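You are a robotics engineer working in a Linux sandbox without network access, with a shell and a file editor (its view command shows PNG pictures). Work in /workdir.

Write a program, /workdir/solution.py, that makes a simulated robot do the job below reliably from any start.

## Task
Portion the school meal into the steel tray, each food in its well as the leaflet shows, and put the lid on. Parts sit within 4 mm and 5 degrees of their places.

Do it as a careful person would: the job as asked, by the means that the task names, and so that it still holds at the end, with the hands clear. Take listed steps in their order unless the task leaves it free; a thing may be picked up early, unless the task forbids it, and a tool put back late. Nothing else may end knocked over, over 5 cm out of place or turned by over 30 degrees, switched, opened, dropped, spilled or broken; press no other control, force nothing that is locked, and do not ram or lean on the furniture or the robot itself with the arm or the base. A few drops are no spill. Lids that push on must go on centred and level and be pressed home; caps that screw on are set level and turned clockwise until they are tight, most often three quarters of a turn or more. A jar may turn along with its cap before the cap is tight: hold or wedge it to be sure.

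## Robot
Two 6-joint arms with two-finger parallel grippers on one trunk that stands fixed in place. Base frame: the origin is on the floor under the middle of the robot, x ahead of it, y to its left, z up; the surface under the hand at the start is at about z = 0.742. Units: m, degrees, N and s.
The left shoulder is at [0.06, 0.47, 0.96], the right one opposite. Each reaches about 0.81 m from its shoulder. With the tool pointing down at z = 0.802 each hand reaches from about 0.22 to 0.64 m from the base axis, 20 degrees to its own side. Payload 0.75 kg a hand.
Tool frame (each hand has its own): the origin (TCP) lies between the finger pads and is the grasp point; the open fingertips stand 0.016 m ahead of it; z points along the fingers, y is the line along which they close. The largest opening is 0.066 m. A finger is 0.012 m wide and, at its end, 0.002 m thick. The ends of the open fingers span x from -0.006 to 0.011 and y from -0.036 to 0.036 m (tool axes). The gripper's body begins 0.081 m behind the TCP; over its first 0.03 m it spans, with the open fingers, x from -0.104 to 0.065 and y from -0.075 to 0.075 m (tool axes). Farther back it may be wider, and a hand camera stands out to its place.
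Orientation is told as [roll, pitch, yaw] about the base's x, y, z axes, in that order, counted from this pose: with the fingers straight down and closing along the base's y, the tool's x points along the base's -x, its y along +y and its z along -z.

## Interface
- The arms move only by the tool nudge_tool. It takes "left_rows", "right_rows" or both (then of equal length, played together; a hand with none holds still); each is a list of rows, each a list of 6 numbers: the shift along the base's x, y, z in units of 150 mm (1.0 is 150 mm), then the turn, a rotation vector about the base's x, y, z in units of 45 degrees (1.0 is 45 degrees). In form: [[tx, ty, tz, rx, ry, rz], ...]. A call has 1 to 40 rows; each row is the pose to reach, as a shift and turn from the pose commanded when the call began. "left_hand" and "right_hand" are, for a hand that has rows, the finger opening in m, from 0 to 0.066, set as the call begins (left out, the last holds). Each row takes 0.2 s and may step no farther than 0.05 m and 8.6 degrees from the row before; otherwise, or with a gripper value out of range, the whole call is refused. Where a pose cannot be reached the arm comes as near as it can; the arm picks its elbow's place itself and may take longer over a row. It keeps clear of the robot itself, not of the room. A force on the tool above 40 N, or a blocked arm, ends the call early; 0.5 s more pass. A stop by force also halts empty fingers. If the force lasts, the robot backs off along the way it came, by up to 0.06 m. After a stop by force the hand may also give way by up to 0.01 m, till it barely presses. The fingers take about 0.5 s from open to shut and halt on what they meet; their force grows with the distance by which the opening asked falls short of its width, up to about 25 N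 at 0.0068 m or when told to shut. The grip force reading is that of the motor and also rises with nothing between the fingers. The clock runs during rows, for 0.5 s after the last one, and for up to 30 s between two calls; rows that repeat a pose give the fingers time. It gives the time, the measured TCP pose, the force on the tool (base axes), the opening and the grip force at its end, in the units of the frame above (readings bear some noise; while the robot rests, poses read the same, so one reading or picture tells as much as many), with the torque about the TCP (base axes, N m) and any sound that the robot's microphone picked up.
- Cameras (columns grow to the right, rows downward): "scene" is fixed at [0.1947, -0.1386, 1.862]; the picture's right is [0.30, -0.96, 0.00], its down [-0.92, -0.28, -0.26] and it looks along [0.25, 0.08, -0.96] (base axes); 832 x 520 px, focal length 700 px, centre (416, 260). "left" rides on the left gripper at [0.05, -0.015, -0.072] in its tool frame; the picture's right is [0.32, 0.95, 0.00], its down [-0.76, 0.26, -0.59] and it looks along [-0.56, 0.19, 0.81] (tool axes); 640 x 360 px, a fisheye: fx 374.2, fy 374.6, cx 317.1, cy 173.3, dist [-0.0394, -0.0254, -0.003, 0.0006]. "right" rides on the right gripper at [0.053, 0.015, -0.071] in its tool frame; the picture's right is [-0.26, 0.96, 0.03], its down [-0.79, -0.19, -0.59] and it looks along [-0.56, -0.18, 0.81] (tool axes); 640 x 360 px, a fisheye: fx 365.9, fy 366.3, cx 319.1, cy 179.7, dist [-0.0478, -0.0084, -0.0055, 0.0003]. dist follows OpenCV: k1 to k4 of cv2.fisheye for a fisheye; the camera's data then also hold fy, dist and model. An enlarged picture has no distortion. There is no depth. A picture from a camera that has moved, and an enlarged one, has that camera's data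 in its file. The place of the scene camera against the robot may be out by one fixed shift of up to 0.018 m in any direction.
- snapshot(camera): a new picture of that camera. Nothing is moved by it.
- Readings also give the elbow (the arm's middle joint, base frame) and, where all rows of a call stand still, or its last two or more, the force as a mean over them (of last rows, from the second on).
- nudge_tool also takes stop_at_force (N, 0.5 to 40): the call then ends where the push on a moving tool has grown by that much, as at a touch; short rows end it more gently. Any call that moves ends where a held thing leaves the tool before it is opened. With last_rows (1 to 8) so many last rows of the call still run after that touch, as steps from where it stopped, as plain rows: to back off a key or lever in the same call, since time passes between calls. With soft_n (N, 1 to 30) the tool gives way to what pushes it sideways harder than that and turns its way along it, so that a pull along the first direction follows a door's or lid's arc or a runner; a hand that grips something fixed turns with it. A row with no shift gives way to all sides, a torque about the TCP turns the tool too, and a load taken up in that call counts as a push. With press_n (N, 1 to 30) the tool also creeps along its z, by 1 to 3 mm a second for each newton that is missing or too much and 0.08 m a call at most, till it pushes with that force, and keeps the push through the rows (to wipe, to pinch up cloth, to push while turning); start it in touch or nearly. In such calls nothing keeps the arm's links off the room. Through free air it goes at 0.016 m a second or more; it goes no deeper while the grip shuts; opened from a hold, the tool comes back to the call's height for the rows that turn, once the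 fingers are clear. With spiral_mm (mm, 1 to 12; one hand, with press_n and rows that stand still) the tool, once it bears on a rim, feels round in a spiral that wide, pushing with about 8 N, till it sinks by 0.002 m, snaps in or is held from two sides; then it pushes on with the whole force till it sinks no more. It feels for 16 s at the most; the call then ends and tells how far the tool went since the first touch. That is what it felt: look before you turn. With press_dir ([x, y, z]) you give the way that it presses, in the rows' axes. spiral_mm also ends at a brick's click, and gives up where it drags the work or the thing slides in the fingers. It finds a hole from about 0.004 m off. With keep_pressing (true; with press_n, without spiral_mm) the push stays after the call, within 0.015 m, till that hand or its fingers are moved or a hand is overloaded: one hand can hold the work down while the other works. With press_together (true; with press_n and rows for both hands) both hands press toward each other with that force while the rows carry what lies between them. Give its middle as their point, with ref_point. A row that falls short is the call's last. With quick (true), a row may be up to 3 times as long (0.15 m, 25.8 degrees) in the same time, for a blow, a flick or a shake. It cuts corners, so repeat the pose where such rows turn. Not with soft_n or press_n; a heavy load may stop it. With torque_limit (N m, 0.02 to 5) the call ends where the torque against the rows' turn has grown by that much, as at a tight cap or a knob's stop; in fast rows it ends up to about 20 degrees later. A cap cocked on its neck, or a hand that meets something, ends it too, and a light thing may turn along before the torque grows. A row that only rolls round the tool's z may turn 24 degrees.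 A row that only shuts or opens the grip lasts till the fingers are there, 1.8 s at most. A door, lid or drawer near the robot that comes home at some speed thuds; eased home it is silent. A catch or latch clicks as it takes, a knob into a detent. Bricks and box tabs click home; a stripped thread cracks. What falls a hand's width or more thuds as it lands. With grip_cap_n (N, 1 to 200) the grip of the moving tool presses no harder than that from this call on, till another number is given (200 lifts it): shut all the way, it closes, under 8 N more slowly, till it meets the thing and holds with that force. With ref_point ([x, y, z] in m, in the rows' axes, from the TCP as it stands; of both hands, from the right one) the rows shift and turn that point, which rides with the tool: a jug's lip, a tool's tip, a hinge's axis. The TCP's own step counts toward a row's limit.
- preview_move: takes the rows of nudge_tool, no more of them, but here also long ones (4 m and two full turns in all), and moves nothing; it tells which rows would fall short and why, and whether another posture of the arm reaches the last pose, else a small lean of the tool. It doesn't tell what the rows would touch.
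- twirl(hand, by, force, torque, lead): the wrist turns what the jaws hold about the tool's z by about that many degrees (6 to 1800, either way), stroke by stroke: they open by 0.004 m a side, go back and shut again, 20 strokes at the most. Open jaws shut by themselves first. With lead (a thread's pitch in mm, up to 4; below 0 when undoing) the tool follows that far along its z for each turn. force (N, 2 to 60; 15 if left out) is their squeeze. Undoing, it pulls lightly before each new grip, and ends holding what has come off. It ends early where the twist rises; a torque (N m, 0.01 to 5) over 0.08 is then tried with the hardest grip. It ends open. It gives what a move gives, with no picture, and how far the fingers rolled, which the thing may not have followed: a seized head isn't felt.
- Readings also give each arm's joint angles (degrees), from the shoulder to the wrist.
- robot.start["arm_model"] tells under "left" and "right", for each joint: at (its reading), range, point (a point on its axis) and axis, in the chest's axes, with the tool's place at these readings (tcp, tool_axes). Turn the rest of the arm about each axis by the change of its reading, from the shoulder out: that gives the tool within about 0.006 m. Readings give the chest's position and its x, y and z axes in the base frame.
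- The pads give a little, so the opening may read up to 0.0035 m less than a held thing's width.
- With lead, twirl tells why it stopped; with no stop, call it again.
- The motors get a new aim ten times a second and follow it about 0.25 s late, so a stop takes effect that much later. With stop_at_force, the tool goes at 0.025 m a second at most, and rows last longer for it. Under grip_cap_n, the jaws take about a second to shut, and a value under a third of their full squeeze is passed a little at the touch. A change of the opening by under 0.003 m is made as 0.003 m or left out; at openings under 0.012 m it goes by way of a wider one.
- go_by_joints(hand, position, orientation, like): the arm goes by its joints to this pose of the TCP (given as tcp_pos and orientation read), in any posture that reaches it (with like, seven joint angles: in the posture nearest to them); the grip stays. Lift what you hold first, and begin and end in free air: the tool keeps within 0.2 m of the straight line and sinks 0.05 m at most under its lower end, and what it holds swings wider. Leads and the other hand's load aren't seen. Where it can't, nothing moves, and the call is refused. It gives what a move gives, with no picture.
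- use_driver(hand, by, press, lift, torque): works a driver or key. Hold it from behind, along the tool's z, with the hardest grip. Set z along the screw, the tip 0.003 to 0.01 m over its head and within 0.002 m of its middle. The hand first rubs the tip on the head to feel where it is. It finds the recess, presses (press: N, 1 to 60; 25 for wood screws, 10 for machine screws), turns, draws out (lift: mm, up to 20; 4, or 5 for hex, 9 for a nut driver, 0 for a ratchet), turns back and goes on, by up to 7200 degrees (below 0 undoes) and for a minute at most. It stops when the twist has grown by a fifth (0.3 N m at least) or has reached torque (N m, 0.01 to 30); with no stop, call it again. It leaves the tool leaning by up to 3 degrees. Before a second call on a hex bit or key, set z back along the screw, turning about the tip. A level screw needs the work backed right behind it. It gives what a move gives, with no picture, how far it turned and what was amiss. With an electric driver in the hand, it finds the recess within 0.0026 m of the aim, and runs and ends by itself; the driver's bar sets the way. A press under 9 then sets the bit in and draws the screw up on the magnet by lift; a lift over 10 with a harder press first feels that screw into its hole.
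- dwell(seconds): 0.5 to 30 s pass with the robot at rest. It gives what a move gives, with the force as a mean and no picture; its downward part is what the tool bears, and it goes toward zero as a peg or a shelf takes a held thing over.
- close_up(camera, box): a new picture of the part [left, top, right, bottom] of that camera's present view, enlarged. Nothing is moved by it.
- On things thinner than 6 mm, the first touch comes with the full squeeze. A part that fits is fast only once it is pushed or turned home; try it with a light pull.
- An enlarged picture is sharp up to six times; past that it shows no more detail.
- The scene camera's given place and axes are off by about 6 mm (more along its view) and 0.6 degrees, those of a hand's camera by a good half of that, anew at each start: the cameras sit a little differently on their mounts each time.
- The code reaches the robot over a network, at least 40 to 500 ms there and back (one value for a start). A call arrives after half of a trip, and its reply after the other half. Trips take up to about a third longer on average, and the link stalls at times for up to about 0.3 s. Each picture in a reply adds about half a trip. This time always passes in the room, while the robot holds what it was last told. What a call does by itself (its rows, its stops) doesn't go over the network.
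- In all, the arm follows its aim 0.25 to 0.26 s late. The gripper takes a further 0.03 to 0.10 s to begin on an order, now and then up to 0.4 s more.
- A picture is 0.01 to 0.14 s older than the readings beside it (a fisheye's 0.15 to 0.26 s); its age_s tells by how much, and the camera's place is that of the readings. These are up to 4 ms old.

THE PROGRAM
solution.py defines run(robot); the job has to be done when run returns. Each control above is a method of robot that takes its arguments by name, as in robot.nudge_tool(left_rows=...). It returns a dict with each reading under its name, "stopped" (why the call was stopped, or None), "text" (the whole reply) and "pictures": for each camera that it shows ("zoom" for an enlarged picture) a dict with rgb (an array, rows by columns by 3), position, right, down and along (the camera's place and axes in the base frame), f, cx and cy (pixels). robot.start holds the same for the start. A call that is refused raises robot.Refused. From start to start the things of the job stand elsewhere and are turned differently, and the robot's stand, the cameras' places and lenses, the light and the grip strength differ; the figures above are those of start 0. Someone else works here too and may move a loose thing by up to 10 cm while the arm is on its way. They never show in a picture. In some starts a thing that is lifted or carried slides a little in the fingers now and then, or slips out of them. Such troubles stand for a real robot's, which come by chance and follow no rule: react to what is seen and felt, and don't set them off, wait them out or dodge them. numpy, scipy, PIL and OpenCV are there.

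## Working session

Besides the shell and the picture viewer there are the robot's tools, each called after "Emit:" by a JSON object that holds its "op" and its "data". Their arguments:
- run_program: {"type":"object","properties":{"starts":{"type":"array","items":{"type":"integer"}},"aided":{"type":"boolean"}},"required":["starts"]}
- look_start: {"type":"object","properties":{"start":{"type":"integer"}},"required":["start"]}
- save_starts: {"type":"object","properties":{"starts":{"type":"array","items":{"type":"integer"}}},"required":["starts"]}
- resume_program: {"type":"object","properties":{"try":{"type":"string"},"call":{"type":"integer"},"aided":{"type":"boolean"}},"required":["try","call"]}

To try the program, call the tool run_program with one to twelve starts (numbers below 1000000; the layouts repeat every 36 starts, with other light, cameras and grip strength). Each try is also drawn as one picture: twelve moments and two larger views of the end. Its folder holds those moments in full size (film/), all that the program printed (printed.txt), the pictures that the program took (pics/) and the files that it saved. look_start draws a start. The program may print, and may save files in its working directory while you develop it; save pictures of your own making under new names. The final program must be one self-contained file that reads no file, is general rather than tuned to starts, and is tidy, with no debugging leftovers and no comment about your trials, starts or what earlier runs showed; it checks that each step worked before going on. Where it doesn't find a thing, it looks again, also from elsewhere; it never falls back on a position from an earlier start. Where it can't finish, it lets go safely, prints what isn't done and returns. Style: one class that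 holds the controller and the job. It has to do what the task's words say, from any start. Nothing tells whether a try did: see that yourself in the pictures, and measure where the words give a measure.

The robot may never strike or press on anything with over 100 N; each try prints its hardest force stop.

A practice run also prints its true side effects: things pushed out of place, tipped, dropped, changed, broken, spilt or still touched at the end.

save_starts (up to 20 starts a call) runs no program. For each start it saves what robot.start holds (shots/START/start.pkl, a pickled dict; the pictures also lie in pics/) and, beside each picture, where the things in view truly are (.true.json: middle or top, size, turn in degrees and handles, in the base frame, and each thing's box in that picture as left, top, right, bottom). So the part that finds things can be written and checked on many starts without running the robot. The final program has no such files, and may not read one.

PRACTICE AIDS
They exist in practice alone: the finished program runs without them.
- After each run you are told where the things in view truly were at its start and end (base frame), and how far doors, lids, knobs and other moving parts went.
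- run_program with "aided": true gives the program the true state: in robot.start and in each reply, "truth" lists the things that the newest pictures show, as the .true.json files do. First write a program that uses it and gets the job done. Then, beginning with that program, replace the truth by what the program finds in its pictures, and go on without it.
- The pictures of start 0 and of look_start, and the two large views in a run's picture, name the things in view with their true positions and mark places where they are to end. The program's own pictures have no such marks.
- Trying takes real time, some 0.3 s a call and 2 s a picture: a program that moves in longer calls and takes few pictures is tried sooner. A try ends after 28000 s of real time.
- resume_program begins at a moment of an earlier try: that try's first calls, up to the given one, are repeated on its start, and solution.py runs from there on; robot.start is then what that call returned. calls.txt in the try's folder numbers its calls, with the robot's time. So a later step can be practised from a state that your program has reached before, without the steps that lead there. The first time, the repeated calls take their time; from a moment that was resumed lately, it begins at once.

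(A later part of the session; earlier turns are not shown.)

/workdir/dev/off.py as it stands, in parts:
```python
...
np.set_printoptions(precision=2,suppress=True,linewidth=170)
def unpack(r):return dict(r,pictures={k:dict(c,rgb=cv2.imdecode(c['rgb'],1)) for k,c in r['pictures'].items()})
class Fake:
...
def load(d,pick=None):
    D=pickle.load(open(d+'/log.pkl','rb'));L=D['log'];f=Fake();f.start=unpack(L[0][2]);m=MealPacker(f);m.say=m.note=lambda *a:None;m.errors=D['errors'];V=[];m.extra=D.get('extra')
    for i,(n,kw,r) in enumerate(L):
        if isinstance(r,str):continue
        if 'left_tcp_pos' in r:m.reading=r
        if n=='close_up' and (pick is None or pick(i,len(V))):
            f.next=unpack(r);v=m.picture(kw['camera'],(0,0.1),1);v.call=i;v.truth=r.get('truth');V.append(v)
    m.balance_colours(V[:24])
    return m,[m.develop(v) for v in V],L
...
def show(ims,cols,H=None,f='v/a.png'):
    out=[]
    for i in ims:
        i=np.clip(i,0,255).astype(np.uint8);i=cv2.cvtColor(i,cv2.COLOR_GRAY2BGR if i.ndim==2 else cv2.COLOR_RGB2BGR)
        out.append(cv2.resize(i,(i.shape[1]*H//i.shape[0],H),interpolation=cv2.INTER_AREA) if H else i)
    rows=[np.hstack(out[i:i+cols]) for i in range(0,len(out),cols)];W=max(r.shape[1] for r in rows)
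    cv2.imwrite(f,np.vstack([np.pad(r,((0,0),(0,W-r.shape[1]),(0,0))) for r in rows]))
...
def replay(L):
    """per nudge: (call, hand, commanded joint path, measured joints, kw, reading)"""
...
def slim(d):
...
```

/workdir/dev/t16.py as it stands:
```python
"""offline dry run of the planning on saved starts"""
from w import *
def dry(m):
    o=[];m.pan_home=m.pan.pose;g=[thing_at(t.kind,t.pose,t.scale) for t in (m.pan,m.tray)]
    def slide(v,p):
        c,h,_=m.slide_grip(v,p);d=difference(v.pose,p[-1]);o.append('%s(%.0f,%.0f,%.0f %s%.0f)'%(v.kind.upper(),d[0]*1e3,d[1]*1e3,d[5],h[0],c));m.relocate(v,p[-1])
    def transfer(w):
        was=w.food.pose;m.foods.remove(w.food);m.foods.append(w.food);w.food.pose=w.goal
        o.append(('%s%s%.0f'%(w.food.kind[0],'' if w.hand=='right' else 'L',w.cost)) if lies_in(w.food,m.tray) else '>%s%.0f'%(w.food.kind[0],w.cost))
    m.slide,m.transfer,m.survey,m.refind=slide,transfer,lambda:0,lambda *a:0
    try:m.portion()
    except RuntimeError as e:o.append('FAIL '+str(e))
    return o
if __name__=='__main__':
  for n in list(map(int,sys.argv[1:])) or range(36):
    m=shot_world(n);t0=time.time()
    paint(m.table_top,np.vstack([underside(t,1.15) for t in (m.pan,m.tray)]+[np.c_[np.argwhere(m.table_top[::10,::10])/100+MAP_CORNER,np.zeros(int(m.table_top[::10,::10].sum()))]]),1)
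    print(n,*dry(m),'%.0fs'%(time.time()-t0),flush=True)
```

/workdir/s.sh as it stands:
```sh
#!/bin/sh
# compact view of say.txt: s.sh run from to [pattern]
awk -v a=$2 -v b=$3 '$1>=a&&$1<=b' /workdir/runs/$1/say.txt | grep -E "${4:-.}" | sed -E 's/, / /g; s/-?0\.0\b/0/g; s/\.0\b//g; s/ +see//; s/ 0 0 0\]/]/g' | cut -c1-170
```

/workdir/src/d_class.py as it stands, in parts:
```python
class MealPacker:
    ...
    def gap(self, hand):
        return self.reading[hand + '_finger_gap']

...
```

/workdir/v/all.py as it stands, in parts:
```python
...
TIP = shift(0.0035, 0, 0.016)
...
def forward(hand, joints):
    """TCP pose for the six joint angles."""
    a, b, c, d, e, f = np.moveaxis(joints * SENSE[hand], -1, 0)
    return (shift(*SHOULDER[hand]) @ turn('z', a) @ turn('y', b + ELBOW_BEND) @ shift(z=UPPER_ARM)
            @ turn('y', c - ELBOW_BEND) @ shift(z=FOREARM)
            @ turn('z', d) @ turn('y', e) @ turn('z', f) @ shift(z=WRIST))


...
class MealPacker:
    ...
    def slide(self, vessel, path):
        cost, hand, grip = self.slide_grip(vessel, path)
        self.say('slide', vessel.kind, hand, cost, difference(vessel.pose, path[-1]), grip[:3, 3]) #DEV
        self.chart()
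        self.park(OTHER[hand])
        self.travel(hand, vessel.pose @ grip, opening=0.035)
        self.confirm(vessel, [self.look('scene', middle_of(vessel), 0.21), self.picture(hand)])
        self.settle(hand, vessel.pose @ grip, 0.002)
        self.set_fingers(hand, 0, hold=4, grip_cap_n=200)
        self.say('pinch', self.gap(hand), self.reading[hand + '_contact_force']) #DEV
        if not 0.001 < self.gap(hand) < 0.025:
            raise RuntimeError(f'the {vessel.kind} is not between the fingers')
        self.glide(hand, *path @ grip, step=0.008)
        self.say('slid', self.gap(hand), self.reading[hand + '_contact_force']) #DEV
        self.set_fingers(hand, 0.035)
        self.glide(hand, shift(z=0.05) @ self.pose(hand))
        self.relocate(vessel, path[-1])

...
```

Emit:
{"op": "run_program", "data": {"starts": [4,11,14,15,100,101,102,103], "aided": true}}

```text
start 4: the program did not end by itself; ended at 338 s after 110 calls; force stops 0; side effects: none; picture: runs/026_start4/film.png
truly, at the start (base frame, m): school meal tray middle [0.499, -0.202, 0.768], turned 16.0 degrees; rice round middle [0.392, 0.105, 0.769], turned 165.0 degrees; rice round middle [0.274, 0.242, 0.769], turned -49.0 degrees; rice round middle [0.326, 0.064, 0.769], turned 67.0 degrees; tempeh block middle [0.348, 0.233, 0.759], turned -116.0 degrees; tempeh block middle [0.388, 0.176, 0.759], turned 103.0 degrees; fried drumstick middle [0.46, 0.241, 0.765], turned 61.0 degrees; corn cob piece middle [0.299, 0.165, 0.768], turned -46.0 degrees; watermelon piece middle [0.501, 0.174, 0.762], turned -109.0 degrees; school meal tray lid middle [0.579, -0.515, 0.801], turned -57.0 degrees; serving pan middle [0.387, 0.176, 0.758], turned -73.0 degrees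; serving glove box middle [0.703, 0.345, 0.852], turned 46.0 degrees; leaflet middle [0.748, -0.061, 0.889], turned -76.0 degrees
truly, at the end (base frame, m): school meal tray middle [0.499, -0.202, 0.768], turned 16.0 degrees; rice round middle [0.392, 0.105, 0.769], turned 165.0 degrees; rice round middle [0.274, 0.242, 0.769], turned -49.0 degrees; rice round middle [0.526, -0.142, 0.768], turned 67.0 degrees; tempeh block middle [0.348, 0.233, 0.759], turned -116.0 degrees; tempeh block middle [0.388, 0.176, 0.759], turned 103.0 degrees; fried drumstick middle [0.46, 0.241, 0.765], turned 61.0 degrees; corn cob piece middle [0.299, 0.165, 0.768], turned -46.0 degrees; watermelon piece middle [0.501, 0.174, 0.762], turned -109.0 degrees; school meal tray lid middle [0.579, -0.515, 0.801], turned -57.0 degrees; leaflet middle [0.748, -0.061, 0.889], turned -76.0 degrees; lid stand middle [0.586, -0.502, 0.773], turned -86.0 degrees; serving pan middle [0.387, 0.176, 0.758], turned -73.0 degrees

start 11: the program ran to its end; ended at 1952 s after 666 calls; force stops 0; side effects: none; picture: runs/026_start11/film.png
truly, at the start (base frame, m): school meal tray middle [0.421, -0.13, 0.768], turned 14.0 degrees; rice round middle [0.301, 0.311, 0.768], turned -155.0 degrees; rice round middle [0.356, 0.151, 0.768], turned -146.0 degrees; rice round middle [0.425, 0.17, 0.768], turned -136.0 degrees; tempeh block middle [0.39, 0.338, 0.758], turned -178.0 degrees; tempeh block middle [0.409, 0.262, 0.758], turned 22.0 degrees; fried drumstick middle [0.52, 0.304, 0.764], turned -179.0 degrees; corn cob piece middle [0.328, 0.237, 0.767], turned -167.0 degrees; watermelon piece middle [0.515, 0.211, 0.761], turned 21.0 degrees; school meal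 tray lid middle [0.534, -0.438, 0.8], turned 179.0 degrees; serving pan middle [0.424, 0.239, 0.757], turned -79.0 degrees; serving glove box middle [0.736, 0.315, 0.797], turned -48.0 degrees
truly, at the end (base frame, m): school meal tray middle [0.444, -0.114, 0.768], turned 16.0 degrees; rice round middle [0.467, -0.052, 0.767], turned -22.0 degrees; rice round middle [0.485, -0.097, 0.767], turned 82.0 degrees; rice round middle [0.455, -0.008, 0.767], turned 11.0 degrees; tempeh block middle [0.397, -0.127, 0.773], turned -75.0 degrees; tempeh block middle [0.396, -0.129, 0.757], turned 105.0 degrees; fried drumstick middle [0.372, -0.046, 0.763], turned 105.0 degrees; corn cob piece middle [0.421, -0.209, 0.766], turned 156.0 degrees; watermelon piece middle [0.506, -0.179, 0.76], turned 16.0 degrees; school meal tray lid middle [0.446, -0.111, 0.792], turned -164.0 degrees
The meal is packed.

start 14: the program ran to its end; ended at 2147 s after 786 calls; force stops 0; side effects: none; picture: runs/026_start14/film.png
truly, at the start (base frame, m): school meal tray middle [0.675, -0.159, 0.761], turned -113.0 degrees; rice round middle [0.3, 0.173, 0.761], turned -146.0 degrees; rice round middle [0.367, 0.084, 0.761], turned -120.0 degrees; rice round middle [0.401, 0.007, 0.761], turned -169.0 degrees; tempeh block middle [0.386, 0.229, 0.751], turned 66.0 degrees; tempeh block middle [0.448, 0.139, 0.751], turned -36.0 degrees; fried drumstick middle [0.494, 0.261, 0.758], turned 161.0 degrees; corn cob piece middle [0.467, 0.068, 0.76], turned 175.0 degrees; watermelon piece middle [0.56, 0.138, 0.755], turned 32.0 degrees; school meal tray lid middle [0.753, -0.369, 0.794], turned -38.0 degrees; serving pan middle [0.428, 0.145, 0.75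], turned -56.0 degrees
truly, at the end (base frame, m): school meal tray middle [0.563, -0.188, 0.761], turned -13.0 degrees; rice round middle [0.621, -0.097, 0.761], turned -139.0 degrees; rice round middle [0.604, -0.189, 0.761], turned -93.0 degrees; rice round middle [0.611, -0.142, 0.761], turned -170.0 degrees; tempeh block middle [0.513, -0.178, 0.767], turned -98.0 degrees; tempeh block middle [0.513, -0.179, 0.75], turned 80.0 degrees; fried drumstick middle [0.527, -0.089, 0.757], turned 76.0 degrees; corn cob piece middle [0.499, -0.265, 0.76], turned 28.0 degrees; watermelon piece middle [0.585, -0.277, 0.754], turned -3.0 degrees; school meal tray lid middle [0.566, -0.186, 0.786], turned -13.0 degrees
Trouble: the lid does not sit on the tray
The meal is packed.

start 15: the program ran to its end; ended at 3362 s after 1150 calls; force stops 1, the hardest at 40 N; side effects: none; picture: runs/026_start15/film.png
truly, at the start (base frame, m): school meal tray middle [0.578, -0.147, 0.768], turned 148.0 degrees; rice round middle [0.528, 0.197, 0.768], turned -156.0 degrees; rice round middle [0.393, 0.185, 0.768], turned -161.0 degrees; rice round middle [0.373, 0.26, 0.768], turned -40.0 degrees; tempeh block middle [0.451, 0.311, 0.757], turned 152.0 degrees; tempeh block middle [0.468, 0.248, 0.757], turned 20.0 degrees; fried drumstick middle [0.588, 0.243, 0.764], turned 21.0 degrees; corn cob piece middle [0.447, 0.121, 0.767], turned 22.0 degrees; watermelon piece middle [0.532, 0.321, 0.761], turned 1.0 degrees; school meal tray lid middle [0.571, -0.427, 0.802], turned -62.0 degrees; serving pan middle [0.488, 0.245, 0.755], turned -52.0 degrees
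truly, at the end (base frame, m): school meal tray middle [0.523, -0.112, 0.768], turned -162.0 degrees; rice round middle [0.48, -0.132, 0.767], turned -139.0 degrees; rice round middle [0.496, -0.176, 0.767], turned 156.0 degrees; rice round middle [0.51, -0.222, 0.767], turned -151.0 degrees; tempeh block middle [0.572, -0.097, 0.757], turned -73.0 degrees; tempeh block middle [0.571, -0.096, 0.774], turned -73.0 degrees; fried drumstick middle [0.599, -0.183, 0.764], turned -72.0 degrees; corn cob piece middle [0.543, -0.012, 0.766], turned -58.0 degrees; watermelon piece middle [0.457, -0.045, 0.76], turned -163.0 degrees; school meal tray lid middle [0.524, -0.113, 0.793], turned 18.0 degrees
Trouble: the right arm has no way to its goal
Trouble: the right arm has no way to its goal
STOP 798 stopped in row 5 (right hand): the force on the tool passed its limit at 40 N (the readings are from after the stop); the commanded pose is now the measured one
Trouble: stopped in row 5 (right hand): the force on the tool passed its limit at 40 N (the readings are from after the stop); the commanded pose is now the measured one
Trouble: the lid does not sit on the tray
Traceback (most recent call last):
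  File "solution.py", line 1784, in run
    try:m.run()
        ~~~~~^^
  File "solution.py", line 1721, in run
    while steps and self.persist(*steps[0][:2]):
                    ~~~~~~~~~~~~^^^^^^^^^^^^^^^
  File "solution.py", line 1761, in persist
    return super().persist(f,tries)
           ~~~~~~~~~~~~~~~^^^^^^^^^
  File "solution.py", line 1712, in persist
    step()
    ~~~~^^
  File "solution.py", line 1759, in f
    try:step()
        ~~~~^^
  File "solution.py", line 1697, in cover
    self.press_lid()
    ~~~~~~~~~~~~~~^^
  File "solution.py", line 1614, in press_lid
    self.refind('right', self.lid)
    ~~~~~~~~~~~^^^^^^^^^^^^^^^^^^^
  File "solution.py", line 1109, in refind
    views = self.inspect(hand, middle_of(vessel), 0.23)
  File "solution.py", line 974, in inspect
    return [first, second, self.look('scene', target, radius)]
                           ~~~~~~~~~^^^^^^^^^^^^^^^^^^^^^^^^^
  File "solution.py", line 944, in look
    return self.picture(camera, local[:2] / local[2],
           ~~~~~~~~~~~~^^^^^^^^^^^^^^^^^^^^^^^^^^^^^^
  File "solution.py", line 908, in picture
    reply = self.robot.close_up(camera=camera, box=[int(b) for b in (*first, *first + extent)])
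  File "solution.py", line 1774, in f
    if len(s.log)>LIMIT:raise SystemError('call limit')
                        ^^^^^^^^^^^^^^^^^^^^^^^^^^^^^^^
SystemError: call limit

start 100: the program ran to its end; ended at 2860 s after 1061 calls; force stops 0; side effects: none; picture: runs/026_start100/film.png
truly, at the start (base frame, m): school meal tray middle [0.581, -0.147, 0.764], turned 29.0 degrees; rice round middle [0.375, 0.262, 0.764], turned -166.0 degrees; rice round middle [0.369, 0.171, 0.764], turned 62.0 degrees; rice round middle [0.38, 0.101, 0.764], turned 63.0 degrees; tempeh block middle [0.462, 0.273, 0.754], turned -54.0 degrees; tempeh block middle [0.449, 0.208, 0.754], turned -167.0 degrees; fried drumstick middle [0.578, 0.292, 0.761], turned 136.0 degrees; corn cob piece middle [0.48, 0.153, 0.763], turned -62.0 degrees; watermelon piece middle [0.57, 0.174, 0.758], turned -167.0 degrees; school meal tray lid middle [0.591, -0.451, 0.795], turned 101.0 degrees; serving pan middle [0.472, 0.214, 0.754], turned -82.0 degrees
truly, at the end (base frame, m): school meal tray middle [0.55, -0.173, 0.764], turned 30.0 degrees; rice round middle [0.584, -0.148, 0.763], turned 30.0 degrees; rice round middle [0.54, -0.07, 0.763], turned 110.0 degrees; rice round middle [0.559, -0.11, 0.763], turned 20.0 degrees; tempeh block middle [0.508, -0.196, 0.753], turned -59.0 degrees; tempeh block middle [0.51, -0.196, 0.769], turned 119.0 degrees; fried drumstick middle [0.465, -0.125, 0.76], turned 120.0 degrees; corn cob piece middle [0.551, -0.268, 0.762], turned 36.0 degrees; watermelon piece middle [0.622, -0.221, 0.757], turned 30.0 degrees; school meal tray lid middle [0.552, -0.172, 0.787], turned -150.0 degrees
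Trouble: the tray is no longer where it was
The meal is packed.

start 101: the program ran to its end; ended at 3131 s after 1150 calls; force stops 0; side effects: none; picture: runs/026_start101/film.png
truly, at the start (base frame, m): school meal tray middle [0.575, -0.215, 0.767], turned 80.0 degrees; rice round middle [0.418, 0.26, 0.767], turned -102.0 degrees; rice round middle [0.431, 0.192, 0.767], turned -155.0 degrees; rice round middle [0.454, 0.08, 0.767], turned -135.0 degrees; tempeh block middle [0.505, 0.284, 0.757], turned -8.0 degrees; tempeh block middle [0.526, 0.179, 0.757], turned 41.0 degrees; fried drumstick middle [0.622, 0.274, 0.763], turned 118.0 degrees; corn cob piece middle [0.527, 0.103, 0.766], turned -179.0 degrees; watermelon piece middle [0.628, 0.135, 0.76], turned 104.0 degrees; school meal tray lid middle [0.609, -0.426, 0.799], turned -102.0 degrees; serving pan middle [0.531, 0.185, 0.756], turned -82.0 degrees
truly, at the end (base frame, m): school meal tray middle [0.47, -0.169, 0.767], turned 82.0 degrees; rice round middle [0.472, -0.128, 0.766], turned 163.0 degrees; rice round middle [0.38, -0.114, 0.766], turned -42.0 degrees; rice round middle [0.425, -0.123, 0.766], turned -103.0 degrees; tempeh block middle [0.463, -0.216, 0.772], turned -9.0 degrees; tempeh block middle [0.462, -0.219, 0.756], turned 172.0 degrees; fried drumstick middle [0.378, -0.207, 0.763], turned 173.0 degrees; corn cob piece middle [0.548, -0.226, 0.765], turned -170.0 degrees; watermelon piece middle [0.556, -0.139, 0.759], turned 83.0 degrees; school meal tray lid middle [0.609, -0.426, 0.799], turned -102.0 degrees
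Trouble: the left arm has no way to its goal
Trouble: the left arm has no way to its goal
Trouble: the left arm has no way to its goal
Traceback (most recent call last):
  File "solution.py", line 1784, in run
    try:m.run()
        ~~~~~^^
  File "solution.py", line 1721, in run
    while steps and self.persist(*steps[0][:2]):
                    ~~~~~~~~~~~~^^^^^^^^^^^^^^^
  File "solution.py", line 1761, in persist
    return super().persist(f,tries)
           ~~~~~~~~~~~~~~~^^^^^^^^^
  File "solution.py", line 1712, in persist
    step()
    ~~~~^^
  File "solution.py", line 1759, in f
    try:step()
        ~~~~^^
  File "solution.py", line 1694, in cover
    way = self.way_under_lid(views)
  File "solution.py", line 1504, in way_under_lid
    self.travel('right', before, flipped=way.flipped, opening=WIDE)
    ~~~~~~~~~~~^^^^^^^^^^^^^^^^^^^^^^^^^^^^^^^^^^^^^^^^^^^^^^^^^^^^
  File "solution.py", line 863, in travel
    self.glide(hand, *poses, step=0.035, hold=2, **options)
    ~~~~~~~~~~^^^^^^^^^^^^^^^^^^^^^^^^^^^^^^^^^^^^^^^^^^^^^
  File "solution.py", line 807, in glide
    self.send(hand, forward(hand, aims + self.bias[hand]), hold=hold, **options)
    ~~~~~~~~~^^^^^^^^^^^^^^^^^^^^^^^^^^^^^^^^^^^^^^^^^^^^^^^^^^^^^^^^^^^^^^^^^^^
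  File "solution.py", line 770, in send
    self.reading = self.robot.nudge_tool(**options)
                   ~~~~~~~~~~~~~~~~~~~~~^^^^^^^^^^^
  File "solution.py", line 1774, in f
    if len(s.log)>LIMIT:raise SystemError('call limit')
                        ^^^^^^^^^^^^^^^^^^^^^^^^^^^^^^^
SystemError: call limit

start 102: the program ran to its end; ended at 2023 s after 680 calls; force stops 1, the hardest at 43 N; side effects: none; picture: runs/026_start102/film.png
truly, at the start (base frame, m): school meal tray middle [0.327, -0.286, 0.762], turned -16.0 degrees; rice round middle [0.398, 0.142, 0.762], turned 140.0 degrees; rice round middle [0.374, 0.089, 0.762], turned 121.0 degrees; rice round middle [0.357, 0.021, 0.762], turned -165.0 degrees; tempeh block middle [0.458, 0.129, 0.752], turned 39.0 degrees; tempeh block middle [0.475, 0.041, 0.752], turned -90.0 degrees; fried drumstick middle [0.541, 0.054, 0.758], turned 31.0 degrees; corn cob piece middle [0.432, -0.026, 0.761], turned -76.0 degrees; watermelon piece middle [0.511, -0.025, 0.755], turned 40.0 degrees; school meal tray lid middle [0.332, -0.579, 0.794], turned -92.0 degrees; serving pan middle [0.459, 0.055, 0.75], turned -107.0 degrees; leaflet middle [0.71, -0.348, 0.871], turned -101.0 degrees
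truly, at the end (base frame, m): school meal tray middle [0.39, -0.35, 0.762], turned -32.0 degrees; rice round middle [0.476, -0.29, 0.761], turned 100.0 degrees; rice round middle [0.428, -0.369, 0.761], turned 115.0 degrees; rice round middle [0.453, -0.329, 0.761], turned -176.0 degrees; tempeh block middle [0.348, -0.324, 0.751], turned -124.0 degrees; tempeh block middle [0.349, -0.324, 0.767], turned 58.0 degrees; fried drumstick middle [0.395, -0.249, 0.758], turned 58.0 degrees; corn cob piece middle [0.303, -0.396, 0.76], turned 5.0 degrees; watermelon piece middle [0.382, -0.441, 0.754], turned -32.0 degrees; school meal tray lid middle [0.384, -0.318, 0.79], turned -35.0 degrees; lid stand middle [0.341, -0.59, 0.766], turned -91.0 degrees
Trouble: the tray is no longer where it was
STOP 564 stopped in row 9 (right hand): the force on the tool passed its limit at 43 N (the readings are from after the stop); the commanded pose is now the measured one
Trouble: stopped in row 9 (right hand): the force on the tool passed its limit at 43 N (the readings are from after the stop); the commanded pose is now the measured one
Trouble: the lid was not found
Trouble: the lid was not found
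Trouble: the lid was not found
Not done: putting the lid on

start 103: the program ran to its end; ended at 2429 s after 827 calls; force stops 0; side effects: none; picture: runs/026_start103/film.png
truly, at the start (base frame, m): school meal tray middle [0.509, -0.186, 0.766], turned -169.0 degrees; rice round middle [0.415, 0.223, 0.766], turned -152.0 degrees; rice round middle [0.48, 0.071, 0.766], turned -82.0 degrees; rice round middle [0.389, 0.069, 0.766], turned -71.0 degrees; tempeh block middle [0.478, 0.244, 0.755], turned -134.0 degrees; tempeh block middle [0.506, 0.157, 0.755], turned 33.0 degrees; fried drumstick middle [0.564, 0.126, 0.762], turned 87.0 degrees; corn cob piece middle [0.395, 0.143, 0.765], turned 56.0 degrees; watermelon piece middle [0.579, 0.203, 0.759], turned -20.0 degrees; school meal tray lid middle [0.491, -0.477, 0.799], turned 99.0 degrees; serving pan middle [0.498, 0.155, 0.754], turned -92.0 degrees
truly, at the end (base frame, m): school meal tray middle [0.512, -0.183, 0.766], turned -171.0 degrees; rice round middle [0.486, -0.287, 0.765], turned 28.0 degrees; rice round middle [0.471, -0.196, 0.765], turned -31.0 degrees; rice round middle [0.478, -0.241, 0.765], turned 96.0 degrees; tempeh block middle [0.562, -0.177, 0.771], turned 98.0 degrees; tempeh block middle [0.563, -0.175, 0.755], turned -82.0 degrees; fried drumstick middle [0.577, -0.261, 0.761], turned -79.0 degrees; corn cob piece middle [0.547, -0.088, 0.764], turned -42.0 degrees; watermelon piece middle [0.459, -0.109, 0.758], turned -170.0 degrees; school meal tray lid middle [0.563, -0.172, 0.792], turned -171.0 degrees
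Trouble: the tray is no longer where it was
Trouble: the right arm has no way to its goal
Trouble: the right arm has no way to its goal
Trouble: the right arm has no way to its goal
Trouble: the right arm has no way to its goal
Trouble: the right arm has no way to its goal
Not done: putting the lid on
```

```bash
cd /workdir; ls -la runs/026_start4 runs/026_start11 | cut -c24-; tail -3 runs/026_start4/printed.txt; tail -3 runs/026_start4/calls.txt | cut -c1-200; tail -4 runs/026_start4/say.txt | cut -c1-150; dmesg 2>/dev/null | tail -3; cat /sys/fs/cgroup/memory.events 2>/dev/null; cat /sys/fs/cgroup/memory.peak
```

```text
nt      4096 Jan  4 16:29 .
nt      4096 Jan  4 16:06 ..
nt     15103 Jan  1  1970 calls.txt
nt      4096 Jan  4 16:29 film
nt   1403896 Jan  1  1970 film.png
nt 128345328 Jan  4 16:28 log.pkl
nt     20480 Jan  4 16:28 pics
nt        20 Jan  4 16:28 printed.txt
nt     15578 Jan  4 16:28 say.txt
nt     94844 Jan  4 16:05 solution.py
nt   8262459 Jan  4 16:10 world.pkl



nt    4096 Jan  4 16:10 .
nt    4096 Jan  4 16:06 ..
nt    2282 Jan  1  1970 calls.txt
nt    4096 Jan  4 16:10 film
nt 1584289 Jan  1  1970 film.png
nt    4096 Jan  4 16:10 pics
nt       0 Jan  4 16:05 printed.txt
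nt    1198 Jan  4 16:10 say.txt
nt   94844 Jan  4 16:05 solution.py
nt 8261789 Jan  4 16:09 world.pkl
108 332.3 s close_up
109 337.4 s nudge_tool
110 337.6 s close_up
101   see rice m0.87 s0.72 [-0.0, -0.2, 0.1, -0.1, 0.0, -0.0] err [-1.2, -0.2, 1.2, 1.0, 0.0, 0.0]
104 down [1.1, 0.4, -0.7, 0.3, -0.6, -0.0]
110   see tray m0.82 s0.83 [-0.0, -0.1, 0.0, 0.0, 0.0, 0.0] err [0.0, 0.1, 0.0, 0.0, 0.0, 0.2]
110   see rice m0.73 s2.00 [0.6, -0.6, 0.3, 0.0, 0.0, 0.0] err [-0.3, -0.4, 0.2, 0.0, 0.0, 0.0]cat: /sys/fs/cgroup/memory.peak: No such file or directory
```

```bash
cd /workdir; ls runs/026_start11/film; ls runs/026_start11/pics | tail -4; tail -2 runs/026_start11/calls.txt; cd dev; for n in 4 28; do /usr/bin/time -f %MKB python t16.py $n; done 2>&1; cd ..; for s in 11 14 15 100 101 102 103; do echo == $s; ./s.sh 026_start$s 0 3000 'TROUBLE|==|slide' | sed -E "s/RuntimeError//; s/ [0-9]{3,4}\)//g; s/[('\"]//g; s/ == /:/; s/ (r|l)(ight|eft) ([0-9]+)[.0-9]* lean /\1\3@/" | cut -c1-130| tr '\n' ' '; echo; done
```

```text
00_0s.png
01_50s.png
02_99s.png
03_195s.png
04_298s.png
05_427s.png
06_672s.png
07_945s.png
08_1241s.png
09_1454s.png
10_1712s.png
11_1952s.png
702_zoom.json
702_zoom.png
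703_zoom.json
703_zoom.png
665 1951.0 s nudge_tool
666 1952.0 s go_by_joints
bash: line 321: /usr/bin/time: No such file or directory
bash: line 321: /usr/bin/time: No such file or directory
== 11
82:ricel7@24 109:ricer15@30 136:ricel2@12 165:cornl25@0 191:cornr13@24 227:drumstickl26@12 252 slide pan left 25.3393 [-30 -60 0] [0.1148 0.1338 0.01] 287:melonl16@0 309:melonr4@12 338:tempehl21@0 361:tempehr9@6 389:tempehl18@12 414:tempehr1@6 473 slide pan left 1.5353 [28.6 54.4 0 0 0 0.1] [0.1148 0.1338 0.01] 
== 14
82 slide tray right 81.7243 [-135 -30 0 0 0 100] [0 -0.099 0.0293] 100 slide tray right 2.2643 [0 -15 0 0 0 10] [0 0.008 0.0293] 117:ricer3@18 141:ricer3@18 165:ricer3@18 188:ricer16@36 215:cornl13@0 238:cornr1@6 269:drumstickl27@0 293:drumstickr15@0 318:melonl13@6 344:melonr0@6 370:tempehl20@0 395:tempehr11@0 422:tempehl12@0 449:tempehr0@0 715 TROUBLE the lid does not sit on the tray) [cover press_lid] 
== 15
82 slide tray right 5.7433 [-105 15 0 0 0 50] [0 0.0082 0.0302] 99:ricer23@48 130:ricer0@0 156 slide pan left 23.1675 [-45 -75 0 0 0 -24] [-0.1401 -0.0313 0.0094] 194:ricel18@0 217:ricer6@24 249:ricel18@0 273:ricer6@24 300:cornr11@18 331:drumstickl34@0 357:drumstickr21@12 391:melonl6@18 420:melonr0@0 449:tempehl25@0 475:tempehr13@12 500:tempehr11@0 534:tempehl15@0 555:tempehr3@18 604 slide pan left 16.9704 [48.9 64 0 0 0 19.4] [0.1401 0.094 0.0094] 719 TROUBLE the right arm has no way to its goal) [cover press_lid rub_lid glide] 761 TROUBLE the right arm has no way to its goal) [cover press_lid rub_lid glide] 798 TROUBLE stopped in row 5 right hand): the force on the tool passed its limit at 40 N the readings are from after the stop); th 983 TROUBLE the lid does not sit on the tray) [cover press_lid] 1150 TROUBLE SystemErrorcall limit) [cover press_lid refind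 inspect look picture f] 
== 100
83 slide tray right 1.3015 [-75 -45 0] [0 0.094 0.0278] 100:ricer5@24 121 TROUBLE the tray is no longer where it was) [portion serve transfer carry_over confirm] 158 slide tray right 5.0871 [-90 -30 0] [0 0.094 0.0278] 175:ricer5@24 201:ricel15@0 228:ricer3@18 258:ricer1@0 286:ricel17@0 310:ricer5@18 345:ricer2@12 374:ricer3@12 401:cornl18@0 426:cornr6@18 454:cornr7@12 486:cornr7@6 512 slide pan right 10.6331 [-45 -45 0] [-0.1242 -0.1447 0.0108] 546:drumstickl28@0 567:drumstickr16@0 594:melonl16@6 625:melonr3@6 653:tempehl21@0 676:tempehr8@6 706:tempehl13@0 731:tempehr1@6 785:ricer4@12 812 slide pan left 10.7818 [40 46.7 0 0 0 0.8] [0.1242 0.1447 0.0108] 
== 101
85 slide tray right 0.2406 [-90 45 0] [0.1345 -0.0432 0.0285] 101:ricer9@30 126:ricel19@0 151:ricer7@24 179:ricel18@0 204:ricer6@24 230:cornl35@0 256:cornr22@24 283 slide pan left 2.1308 [-60 -60 0] [-0.1462 -0.0981 0.0098] 321:drumstickl29@0 343:drumstickr17@12 368:drumstickr23@0 396:drumstickr18@0 425:melonl26@24 454:melonr10@12 487:melonr9@12 515:tempehl21@0 539:tempehr8@6 564:tempehl25@0 589:tempehr1@6 644 slide pan left inf [54.7 56.5 0 0 0 -179.6] [-0.1129 -0.1315 0.0098] 646 TROUBLE the left arm has no way to its goal) [portion slide travel glide] 675:melonr11@12 704:melonr10@12 762:melonr4@12 791:melonr7@12 819:melonr7@12 848 slide pan left inf [54.5 56.8 0 0 0 -179.6] [-0.1129 -0.1315 0.0098] 852 TROUBLE the left arm has no way to its goal) [portion slide travel glide] 880 slide tray right 6.1145 [0 0 0 0 0 10] [0 -0.0962 0.0285] 922:ricer0@0 949:melonr7@6 980:melonr4@12 1005 slide pan left inf [54.3 56.7 0 0 0 -179.6] [-0.1129 -0.1315 0.0098] 1009 TROUBLE the left arm has no way to its goal) [portion slide travel glide] 1063:melonr4@6 1091:melonr4@6 1111 slide pan left 9.5791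 [54.3 56.6 0 0 0 0.4] [0.1129 0.1315 0.0098] 1150 TROUBLE SystemErrorcall limit) [cover way_under_lid travel glide send f] 
== 102
80 slide tray right 3.105 [30 0 0 0 0 -40] [0 0.0079 0.0289] 96:ricer0@0 118:ricer3@18 148:ricer0@0 170:ricel12@0 194:ricer0@0 218:cornr3@0 248:drumstickr40@36 279:drumstickr15@0 303:melonl16@24 325:melonr0@0 354:tempehl20@0 378:tempehr8@0 405:tempehr12@30 490 TROUBLE the tray is no longer where it was) [cover fetch_lid confirm] 564 TROUBLE stopped in row 9 right hand): the force on the tool passed its limit at 43 N the readings are from after the stop); th 602 TROUBLE the lid was not found) [cover refind] 641 TROUBLE the lid was not found) [cover refind] 680 TROUBLE the lid was not found) [cover refind] 
== 103
83:ricer2@12 117:ricer9@30 144:ricel14@0 166:ricer2@12 194:cornl21@0 218:cornr10@12 249:drumstickl44@18 274:drumstickr30@12 305 TROUBLE the tray is no longer where it was) [portion serve transfer confirm] 334:melonl21@6 362:melonr11@18 395:melonr0@0 421:tempehl31@0 451:tempehr18@18 484:tempehl16@0 509:tempehr3@18 648 TROUBLE the right arm has no way to its goal) [cover press_lid rub_lid glide] 690 TROUBLE the right arm has no way to its goal) [cover press_lid rub_lid glide] 736 TROUBLE the right arm has no way to its goal) [cover press_lid rub_lid glide] 783 TROUBLE the right arm has no way to its goal) [cover press_lid rub_lid glide] 823 TROUBLE the right arm has no way to its goal) [cover press_lid rub_lid glide] 
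```

```bash
cd /workdir; c(){ ./s.sh 026_start$1 $2 $3 "$4" | sed -E 's/ tray \[/ T[/' | cut -c1-100 | tr '\n' '|'; echo; }; for s in 11 14 15 100 102 103; do echo == $s; c $s 0 100 '^[0-9]+ tray' ; c $s 450 $([ $s = 100 ] && echo 1000 || echo 720) 'under|hooked|low|out|press|proud|rub|^[0-9]+ down.*tray' | sed -E 's/proud ([-0-9.]+) \[[-0-9.]+ [-0-9.]+ /p\1 F/g' | cut -c1-1500; done
```

```text
== 11
58 tray 0.7431 0.9913 0.793 0.9965|
505 under 6.045 30 None [-0.1459 0.04] -15 180 True [18 8] [36 14]|513 under 6.045 0 0 [-0.1459 0.04] -15 180 True [18 8] [36 14]|531 down [19.4 -0.7 76.4 17 0 0] T[0 0 0 0 0 -0.2]|534 hooked [17.5 -0.2 73.4 16 0 0] T[0 0 0 0 0 -0.2]|537 low [14.3 -0.5 50.4 5 0 0] T[0 0 0 0 0 -0.2]|540 out [4.4 1 41.4 1 0 1] T[0 0 0 0 0 -0.2]|552 press [4.4 1 41.4 1 0 1] T[0 0 0 0 0 -0.2]|558 p0.0033 F12.7]|562 p0.0064 F14.9]|566 p0.005 F15.8]|571 rub [6.8 -1.8 41.4 1 0 0] T[4 2 0 0 0 0.8]|573 rub [6.8 -1.8 41.4 1 0 0] T[4 2 0 0 0 0.8]|575 rub [5.5 -2.5 41.4 1 0 0] T[5 3 0 0 0 0.8]|584 press [4.6 -2.3 41.4 1 0 0] T[5 3 0 0 0 0.8]|588 p0.0036 F15.4]|592 p0.0063 F13.2]|596 p0.0047 F14.4]|601 rub [5.5 -2.5 41.4 1 0 0] T[10 6 0 0 0 0.8]|603 rub [4.1 -0.1 41.4 1 0 0] T[10 6 0 0 0 0.8]|605 rub [2.9 -0.8 41.4 1 0 0] T[11 6 0 0 0 1.8]|614 press [2.9 -0.8 41.4 1 0 0] T[11 6 0 0 0 1.8]|618 p0.0033 F12.5]|623 p0.005 F14]|628 p0.0042 F13.3]|633 rub [3.3 -3 41.4 1 0 0] T[16 10 0 0 0 1.8]|635 rub [1.2 0.7 39.4] T[16 10 0 0 0 1.8]|638 rub [-0.3 -1 39.4] T[19 12 0 0 0 1.8]|647 press [-0.3 -1 39.4] T[19 12 0 0 0 1.8]|652 p0.002 F11.8]|656 p0.0013 F11.6]|661 p0.0016 F11.2]|
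== 14
58 tray 0.7397 1.0101 0.8343 1.0105|
517 under 1.813 30 None [-0.1476 0] 0 180 True [18 8] [36 14]|526 under 1.813 0 0 [-0.1476 0] 0 180 True [18 8] [36 14]|543 down [19.4 -0.3 79.7 17 0 0] T[0 0 0]|546 hooked [18.4 -0.5 75.7 16 0 0] T[0 0 0]|549 low [15.3 -0.1 50.7 5 0 0] T[0 0 0]|552 out [15.3 -0.1 42.7 1 0 -1] T[0 0 0]|564 press [15.3 -0.1 42.7 1 0 -1] T[0 0 0]|572 p0.0016 F4.7]|576 p0.0064 F12.3]|580 p0.0043 F14]|586 rub [17.6 -1.7 42.7 1 0 0] T[1 0 0]|588 rub [15.7 -2 42.7 1 0 0] T[1 0 0]|590 rub [15.7 -2 42.7 1 0 0] T[1 0 0]|599 press [15.7 -2 42.7 1 0 0] T[1 0 0]|604 p0.0015 F6.3]|610 p0.0063 F10.8]|615 p0.0036 F11.3]|620 rub [16.7 -1.9 42.7 1 0 0] T[3 0 0]|622 rub [13.5 -1.4 42.7 1 0 1] T[3 0 0]|624 rub [13.7 -2.4 42.7 1 0 0] T[3 0 0]|633 press [13.7 -2.4 42.7 1 0 0] T[3 0 0]|638 p0.0021 F5.6]|643 p0.0064 F12]|647 p0.0038 F13.9]|652 rub [12.5 -1.9 42.7 1 0 0] T[6 1 0 0 0 1]|654 rub [10.2 -0.2 43.7 1 0 0] T[6 1 0 0 0 1]|657 rub [7.2 -0.8 43.7 1 0 0] T[6 1 0 0 0 1]|666 press [7.2 -0.8 43.7 1 0 0] T[6 1 0 0 0 1]|674 p0.0018 F6.4]|678 p0.0066 F13.7]|682 p0.0043 F13.2]|687 rub [9.5 -2.5 43.7 1 0 0] T[9 1 0 0 0 2]|689 rub [8.4 -1.7 43.7 1 0 0] T[9 1 0 0 0 2]|692 rub [-13.6 14.3 44.7 1 0 -6] T[15 1 0 0 0 -2]|701 press [-13.6 14.3 44.7 2 0 -6] T[15 1 0 0 0 -2]|706 p0.0047 F9.9]|710 p0.0062 F10.3]|714 p0.0059 F9.7]|715 TROUBLE RuntimeError('the lid does not sit on the tray') [('cover' 1697) ('press_lid' 1629)]|
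== 15
58 tray 0.7401 1.0401 0.7003 1.0386|
638 under 3.7648 30 None [-0.1525 0] 0 180 True [18 8] [36 14]|646 under 19.5367 25.8182 56.5455 [-0.1525 0.04] 0 0 False [30 14] [36 14]|656 under 9.9053 36.3636 116.3636 [-0.1525 -0.04] 15 180 False [18 8] [36 14]|661 under 9.9053 30.9091 30.9091 [-0.1525 -0.04] 15 180 False [18 8] [36 14]|679 down [-20.6 0.7 81.1 18 0 0] T[0 0 0 0 0 0.4]|682 hooked [-18.7 0.2 78.1 16 0 0] T[0 0 0 0 0 0.4]|685 low [-15.2 1.3 51.1 4 0 0] T[0 0 0 0 0 0.4]|688 out [-14.3 1 44.1 1 0 0] T[0 0 0 0 0 0.4]|697 press [-14.3 1 44.1 1 0 0] T[0 0 0 0 0 0.4]|705 p0.0046 F10.6]|710 p0.0073 F12.4]|714 p0.0057 F12.4]|719 rub [-14.9 2.5 44.1 1 0 0] T[7 2 0 0 0 1.4]|719 TROUBLE RuntimeError('the right arm has no way to its goal') [('cover' 1697) ('press_lid' 1628) |
== 100
58 tray 0.7413 0.9597 0.7887 0.9614|
848 under 22.527 31.6364 None [-0.06 -0.1043] -30 180 True [18 8] [36 14]|855 under 27.3288 0 40.5455 [-0.1412 -0.04] 15 0 True [18 8] [42 20]|859 under 9.7326 0 0 [-0.1412 0.04] -15 180 True [18 8] [36 14]|863 under 9.7326 0 0 [-0.1412 0.04] -15 180 True [18 8] [36 14]|882 down [19.2 0.3 79.9 19 0 1] T[0 0 0 0 0 -0.7]|885 hooked [17.9 -0.1 74.9 18 0 1] T[0 0 0 0 0 -0.7]|888 low [16.6 1.7 49.9 6 0 0] T[0 0 0 0 0 -0.7]|891 out [16.1 0.8 40.9 1 0 0] T[0 0 0 0 0 -0.7]|903 press [16.1 0.8 40.9 1 0 0] T[0 0 0 0 0 -0.7]|911 p0.0021 F7]|917 p0.0054 F8.2]|921 p0.0035 F12]|928 rub [16.9 -2.2 40.9 1 0 0] T[4 1 0 0 0 0.3]|930 rub [15.6 -2.6 40.9 1 0 0] T[4 1 0 0 0 0.3]|932 rub [15.6 -2.6 40.9 1 0 0] T[5 1 0 0 0 0.3]|941 press [15.6 -2.6 40.9 1 0 0] T[5 1 0 0 0 0.3]|946 p0.0019 F13.5]|950 p0.0053 F8]|954 p0.0036 F8.9]|959 rub [16 -2 40.9 1 0 0] T[12 4 0 0 0 1.3]|961 rub [12.5 -0.1 40.9 1 0 0] T[12 4 0 0 0 1.3]|963 rub [13.8 -1.9 40.9 1 0 0] T[13 4 0 0 0 1.3]|972 press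 [12.9 -1.4 40.9 1 0 0] T[13 4 0 0 0 1.3]|977 p0.002 F10.5]|982 p0.0052 F7.6]|987 p0.0032 F11.6]|992 rub [13.8 -1.9 40.9 1 0 0] T[19 6 0 0 0 1.3]|994 rub [10.4 2.2 40.9 1 0 0] T[19 6 0 0 0 1.3]|997 rub [8.9 -0.4 40.9 1 0 0] T[20 6 0 0 0 1.3]|
== 102
58 tray 0.7379 0.9972 0.7592 1|
467 under 2.9873 30 None [0 0.108] 0 180 False [18 8] [36 14]|471 under 23.4532 26.5455 60 [-0.02 -0.108] -15 180 False [42 20] [36 14]|475 under 25.173 0 10.9091 [-0.06 -0.108] -15 180 False [30 14] [36 14]|478 under 25.173 0 0 [-0.06 -0.108] -15 180 False [30 14] [36 14]|508 under 7.3223 30 None [0.02 0.108] -15 180 False [18 8] [36 14]|512 under 7.3223 20 20 [0.02 0.108] -15 180 False [18 8] [36 14]|531 down [5.3 12.5 69.5 15 0 -1] T[0 0 0 0 0 0.2]|534 hooked [10.9 13 63.5 14 0 -3] T[0 0 0 0 0 0.2]|537 low [21.4 6.8 55.5 8 0 3] T[0 0 0 0 0 0.2]|544 out [19 22.5 44.5 2 0 -1] T[38 -73 0 0 0 18.2]|552 press [16.9 25.9 43.5 2 0 -3] T[38 -73 0 0 0 18.2]|560 p0.0041 F24.8]|564 TROUBLE RuntimeError('stopped in row 9 (right hand): the force on the tool passed its limit at 4|
== 103
58 tray 0.7427 1.0148 0.7274 1.0175|
575 under 19.796 25.4545 None [-0.06 0.1102] 30 0 True [18 8] [36 14]|582 under 21.5103 3.6364 15.0909 [-0.08 0.1102] 30 180 True [18 8] [36 14]|585 under 21.5103 0 0 [-0.08 0.1102] 30 180 True [18 8] [36 14]|603 down [0 17.3 66.7 17 0 0] T[0 0 0 0 0 0.8]|606 hooked [-0.5 14.3 62.7 14 0 -1] T[0 0 0 0 0 0.8]|609 low [0.8 16.1 49.7 6 0 0] T[0 0 0 0 0 0.8]|612 out [2 16.9 42.7 2 0 0] T[0 0 0 0 0 0.8]|625 press [2 16.9 42.7 2 0 0] T[0 0 0 0 0 0.8]|632 p0.0046 F11.9]|637 p0.0023 F11.3]|642 p0.0035 F12.2]|648 rub [-2.6 25.8 41.7 1 0 0] T[0 0 0 0 0 0.8]|648 TROUBLE RuntimeError('the right arm has no way to its goal') [('cover' 1697) ('press_lid' 1628) |671 press [-2.6 25.8 41.7 1 0 0] T[1 0 0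 0 0 0.8]|675 p0.0046 F11.6]|680 p0.003 F11.7]|685 p0.0034 F12.9]|690 rub [-1.3 32.7 41.7 1 0 0] T[1 1 0 0 0 0.8]|690 TROUBLE RuntimeError('the right arm has no way to its goal') [('cover' 1697) ('press_lid' 1628) |712 press [-1.3 32.7 41.7 1 0 0] T[1 1 0 0 0 0.8]|718 p0.0045 F12.2]|
```

```bash
cd /workdir/dev; cat > t12.py <<'E'
"""calls with commanded minus measured joints"""
from off import *
L=slim(sys.argv[1])['log'];a,b=map(int,sys.argv[2:4])
np.set_printoptions(precision=1)
f=lambda x,p=0:' '.join('%.*f'%(p,v) for v in x)
for i,h,P,q,kw,r in replay(L):
    if a<=i<=b:print(i,h[0],len(P),'q',f(q),'| d',f(P[-1]-q,1),'| tip',f(1e3*(forward(h,q)@TIP)[:3,3]),'| F',f(r[h+'_contact_force']),'g%.0f'%(1e3*r[h+'_finger_gap']),'STOP' if r['stopped'] else '')
E
cat > t13.py <<'E'
"""t13 run cols height calls..."""
from off import *
L=pickle.load(open(sys.argv[1]+'/log.pkl','rb'))['log'];ims=[]
for c in map(int,sys.argv[4:]):
    while L[c][0]!='close_up':c+=1
    im=unpack(L[c][2])['pictures']['zoom']['rgb'].copy();cv2.putText(im,str(c),(4,30),0,1,(255,255,0),2);ims.append(im)
show(ims,int(sys.argv[2]),int(sys.argv[3]))
E
python t12.py runs/026_start102 526 564; python t12.py runs/026_start103 638 648;  python t13.py runs/026_start102 3 300 531 534 537 539 541 544
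```

```text
527 r 5 q -10 32 128 79 82 95 | d 1.1 -0.5 0.8 -0.5 0.8 0.6 | tip 378 -314 858 | F 8 -3 -0 g9 
528 r 4 q -10 32 128 79 83 95 | d 1.2 -0.4 0.7 -0.6 0.7 0.7 | tip 377 -314 858 | F 8 -3 2 g9 
529 r 4 q -10 32 128 79 83 95 | d 1.3 -0.4 0.8 -0.8 0.8 0.6 | tip 377 -314 858 | F 10 -5 -2 g9 
530 r 10 q -10 37 127 80 82 94 | d 1.4 -0.5 0.6 -1.9 0.3 -1.2 | tip 379 -313 836 | F 10 -1 3 g9 
532 r 3 q -9 37 127 78 82 92 | d 0.3 -0.4 0.4 0.0 0.4 -0.1 | tip 368 -307 834 | F 2 -0 1 g20 
533 r 8 q -10 38 126 76 83 95 | d -0.2 -0.8 -0.2 0.3 0.5 -0.2 | tip 366 -311 832 | F -1 1 -2 g20 
535 r 4 q -10 38 126 76 84 95 | d -0.1 -0.8 -0.3 0.2 -0.1 -0.3 | tip 366 -311 834 | F -2 1 2 g65 
536 r 32 q -1 33 110 47 77 124 | d 0.1 -1.1 -0.5 0.1 0.3 0.1 | tip 372 -322 812 | F -2 0 -3 g66 
538 r 22 q -6 38 99 42 84 126 | d -0.8 -1.0 -0.6 -0.0 -0.0 -0.1 | tip 410 -360 813 | F -4 2 0 g66 
540 r 15 q -8 41 94 40 87 126 | d -0.7 -1.1 -0.6 0.1 -0.0 0.0 | tip 426 -380 813 | F -1 2 2 g66 
542 r 15 q -10 43 88 39 91 127 | d -0.6 -1.1 -0.6 0.1 -0.2 -0.1 | tip 443 -399 813 | F -2 2 0 g66 
545 r 34 q 14 -2 93 5 92 79 | d 0.0 -0.8 -0.7 0.0 0.1 -0.1 | tip 382 -368 1044 | F 1 1 1 g66 
547 r 27 q 24 14 73 -1 102 -2 | d 0.1 -0.9 -0.8 -0.1 0.0 0.1 | tip 423 -316 1045 | F -1 -0 -1 g66 
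549 r 40 q -49 -8 94 -0 91 -49 | d -0.3 -0.9 -0.3 0.0 -0.1 -0.4 | tip 272 -720 1072 | F 5 -4 4 g66 
550 r 4 q -49 -8 94 -0 90 -50 | d -0.1 -0.3 -0.9 0.0 0.2 -0.1 | tip 272 -720 1072 | F 0 -0 0 g66 
553 r 40 q 22 19 104 -1 58 -4 | d 0.2 -0.0 -0.4 -0.1 0.3 0.1 | tip 433 -326 843 | F 1 0 2 g66 
554 r 13 q 38 24 105 -2 53 7 | d -0.2 -1.0 -0.8 0.2 0.1 -0.3 | tip 373 -227 806 | F -1 -1 -1 g66 
555 r 5 q 38 24 105 -1 52 7 | d -0.3 -0.8 -0.7 0.1 0.4 -0.0 | tip 374 -225 805 | F 0 2 -1 g66 
556 r 4 q 38 24 105 -1 52 7 | d -0.1 -0.8 -0.7 0.0 0.3 0.0 | tip 377 -226 805 | F 1 1 -1 g66 
557 r 4 q 38 24 105 -1 53 7 | d -0.1 -0.9 -0.5 0.0 0.1 -0.0 | tip 379 -226 807 | F 1 1 -1 g66 
558 r 4 q 38 24 105 -1 52 7 | d -0.3 -0.9 -0.5 0.1 0.3 -0.1 | tip 381 -225 807 | F 2 2 -1 g66 
559 r 4 q 37 24 105 -1 53 6 | d 0.1 -1.0 -0.4 0.0 -0.4 0.1 | tip 382 -228 808 | F -4 -2 -1 g66 
560 r 11 q 37 25 105 -1 49 7 | d -0.0 1.0 0.2 0.3 -1.2 -0.3 | tip 388 -224 795 | F -6 -4 25 g66 
561 r 6 q 37 22 104 -1 54 7 | d 0.2 -1.2 -0.6 -0.1 0.1 0.0 | tip 386 -225 822 | F 2 2 -1 g66 
562 r 23 q 10 10 126 -1 44 -6 | d -0.3 -0.9 -0.4 0.2 0.0 -0.2 | tip 369 -420 811 | F 0 -0 -1 g66 
563 r 4 q 10 11 126 -1 44 -6 | d -0.0 -0.8 -0.3 0.2 0.1 -0.1 | tip 370 -421 809 | F 1 0 -0 g66 
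564 r 11 q 10 12 127 -1 41 -7 | d -0.1 2.3 0.3 0.2 -3.0 0.3 | tip 372 -420 799 | F 2 0 2 g66 STOP
638 r 6 q 21 52 49 1 76 3 | d 0.0 -1.6 -0.4 0.0 -0.0 -0.1 | tip 595 -257 829 | F 7 3 -1 g66 
639 r 14 q 32 46 62 1 70 -2 | d -0.1 -1.7 -0.2 0.1 -0.0 0.1 | tip 524 -181 818 | F -0 1 -0 g66 
640 r 4 q 32 46 61 1 70 -2 | d -0.1 -1.5 0.2 0.2 -0.3 -0.0 | tip 526 -180 818 | F 4 3 0 g66 
641 r 4 q 31 46 62 1 70 -2 | d 0.0 -1.4 -0.6 -0.0 0.2 -0.0 | tip 524 -183 814 | F 1 2 -1 g66 
642 r 10 q 31 47 63 1 67 -2 | d 0.1 0.1 -0.3 -0.2 -1.0 0.1 | tip 524 -182 801 | F -7 -6 12 g66 
643 r 6 q 31 44 63 1 71 -2 | d 0.0 -1.0 -1.2 -0.0 0.5 -0.0 | tip 523 -182 831 | F -5 -2 -0 g66 
644 r 7 q 31 46 62 1 71 -2 | d 0.1 -1.3 -0.3 0.0 -0.2 0.0 | tip 524 -183 820 | F 2 1 0 g66 
645 r 4 q 31 46 62 1 70 -2 | d 0.0 -1.2 -0.6 0.0 -0.5 0.0 | tip 522 -184 816 | F -5 -4 -1 g66 
646 r 4 q 31 46 62 1 70 -2 | d 0.0 -1.4 -0.4 0.1 0.0 -0.1 | tip 524 -183 816 | F 8 4 -0 g66 
647 r 9 q 31 47 63 1 68 -2 | d 0.1 -0.6 -0.5 0.1 -0.5 -0.1 | tip 524 -183 801 | F -1 -2 8 g66 
```

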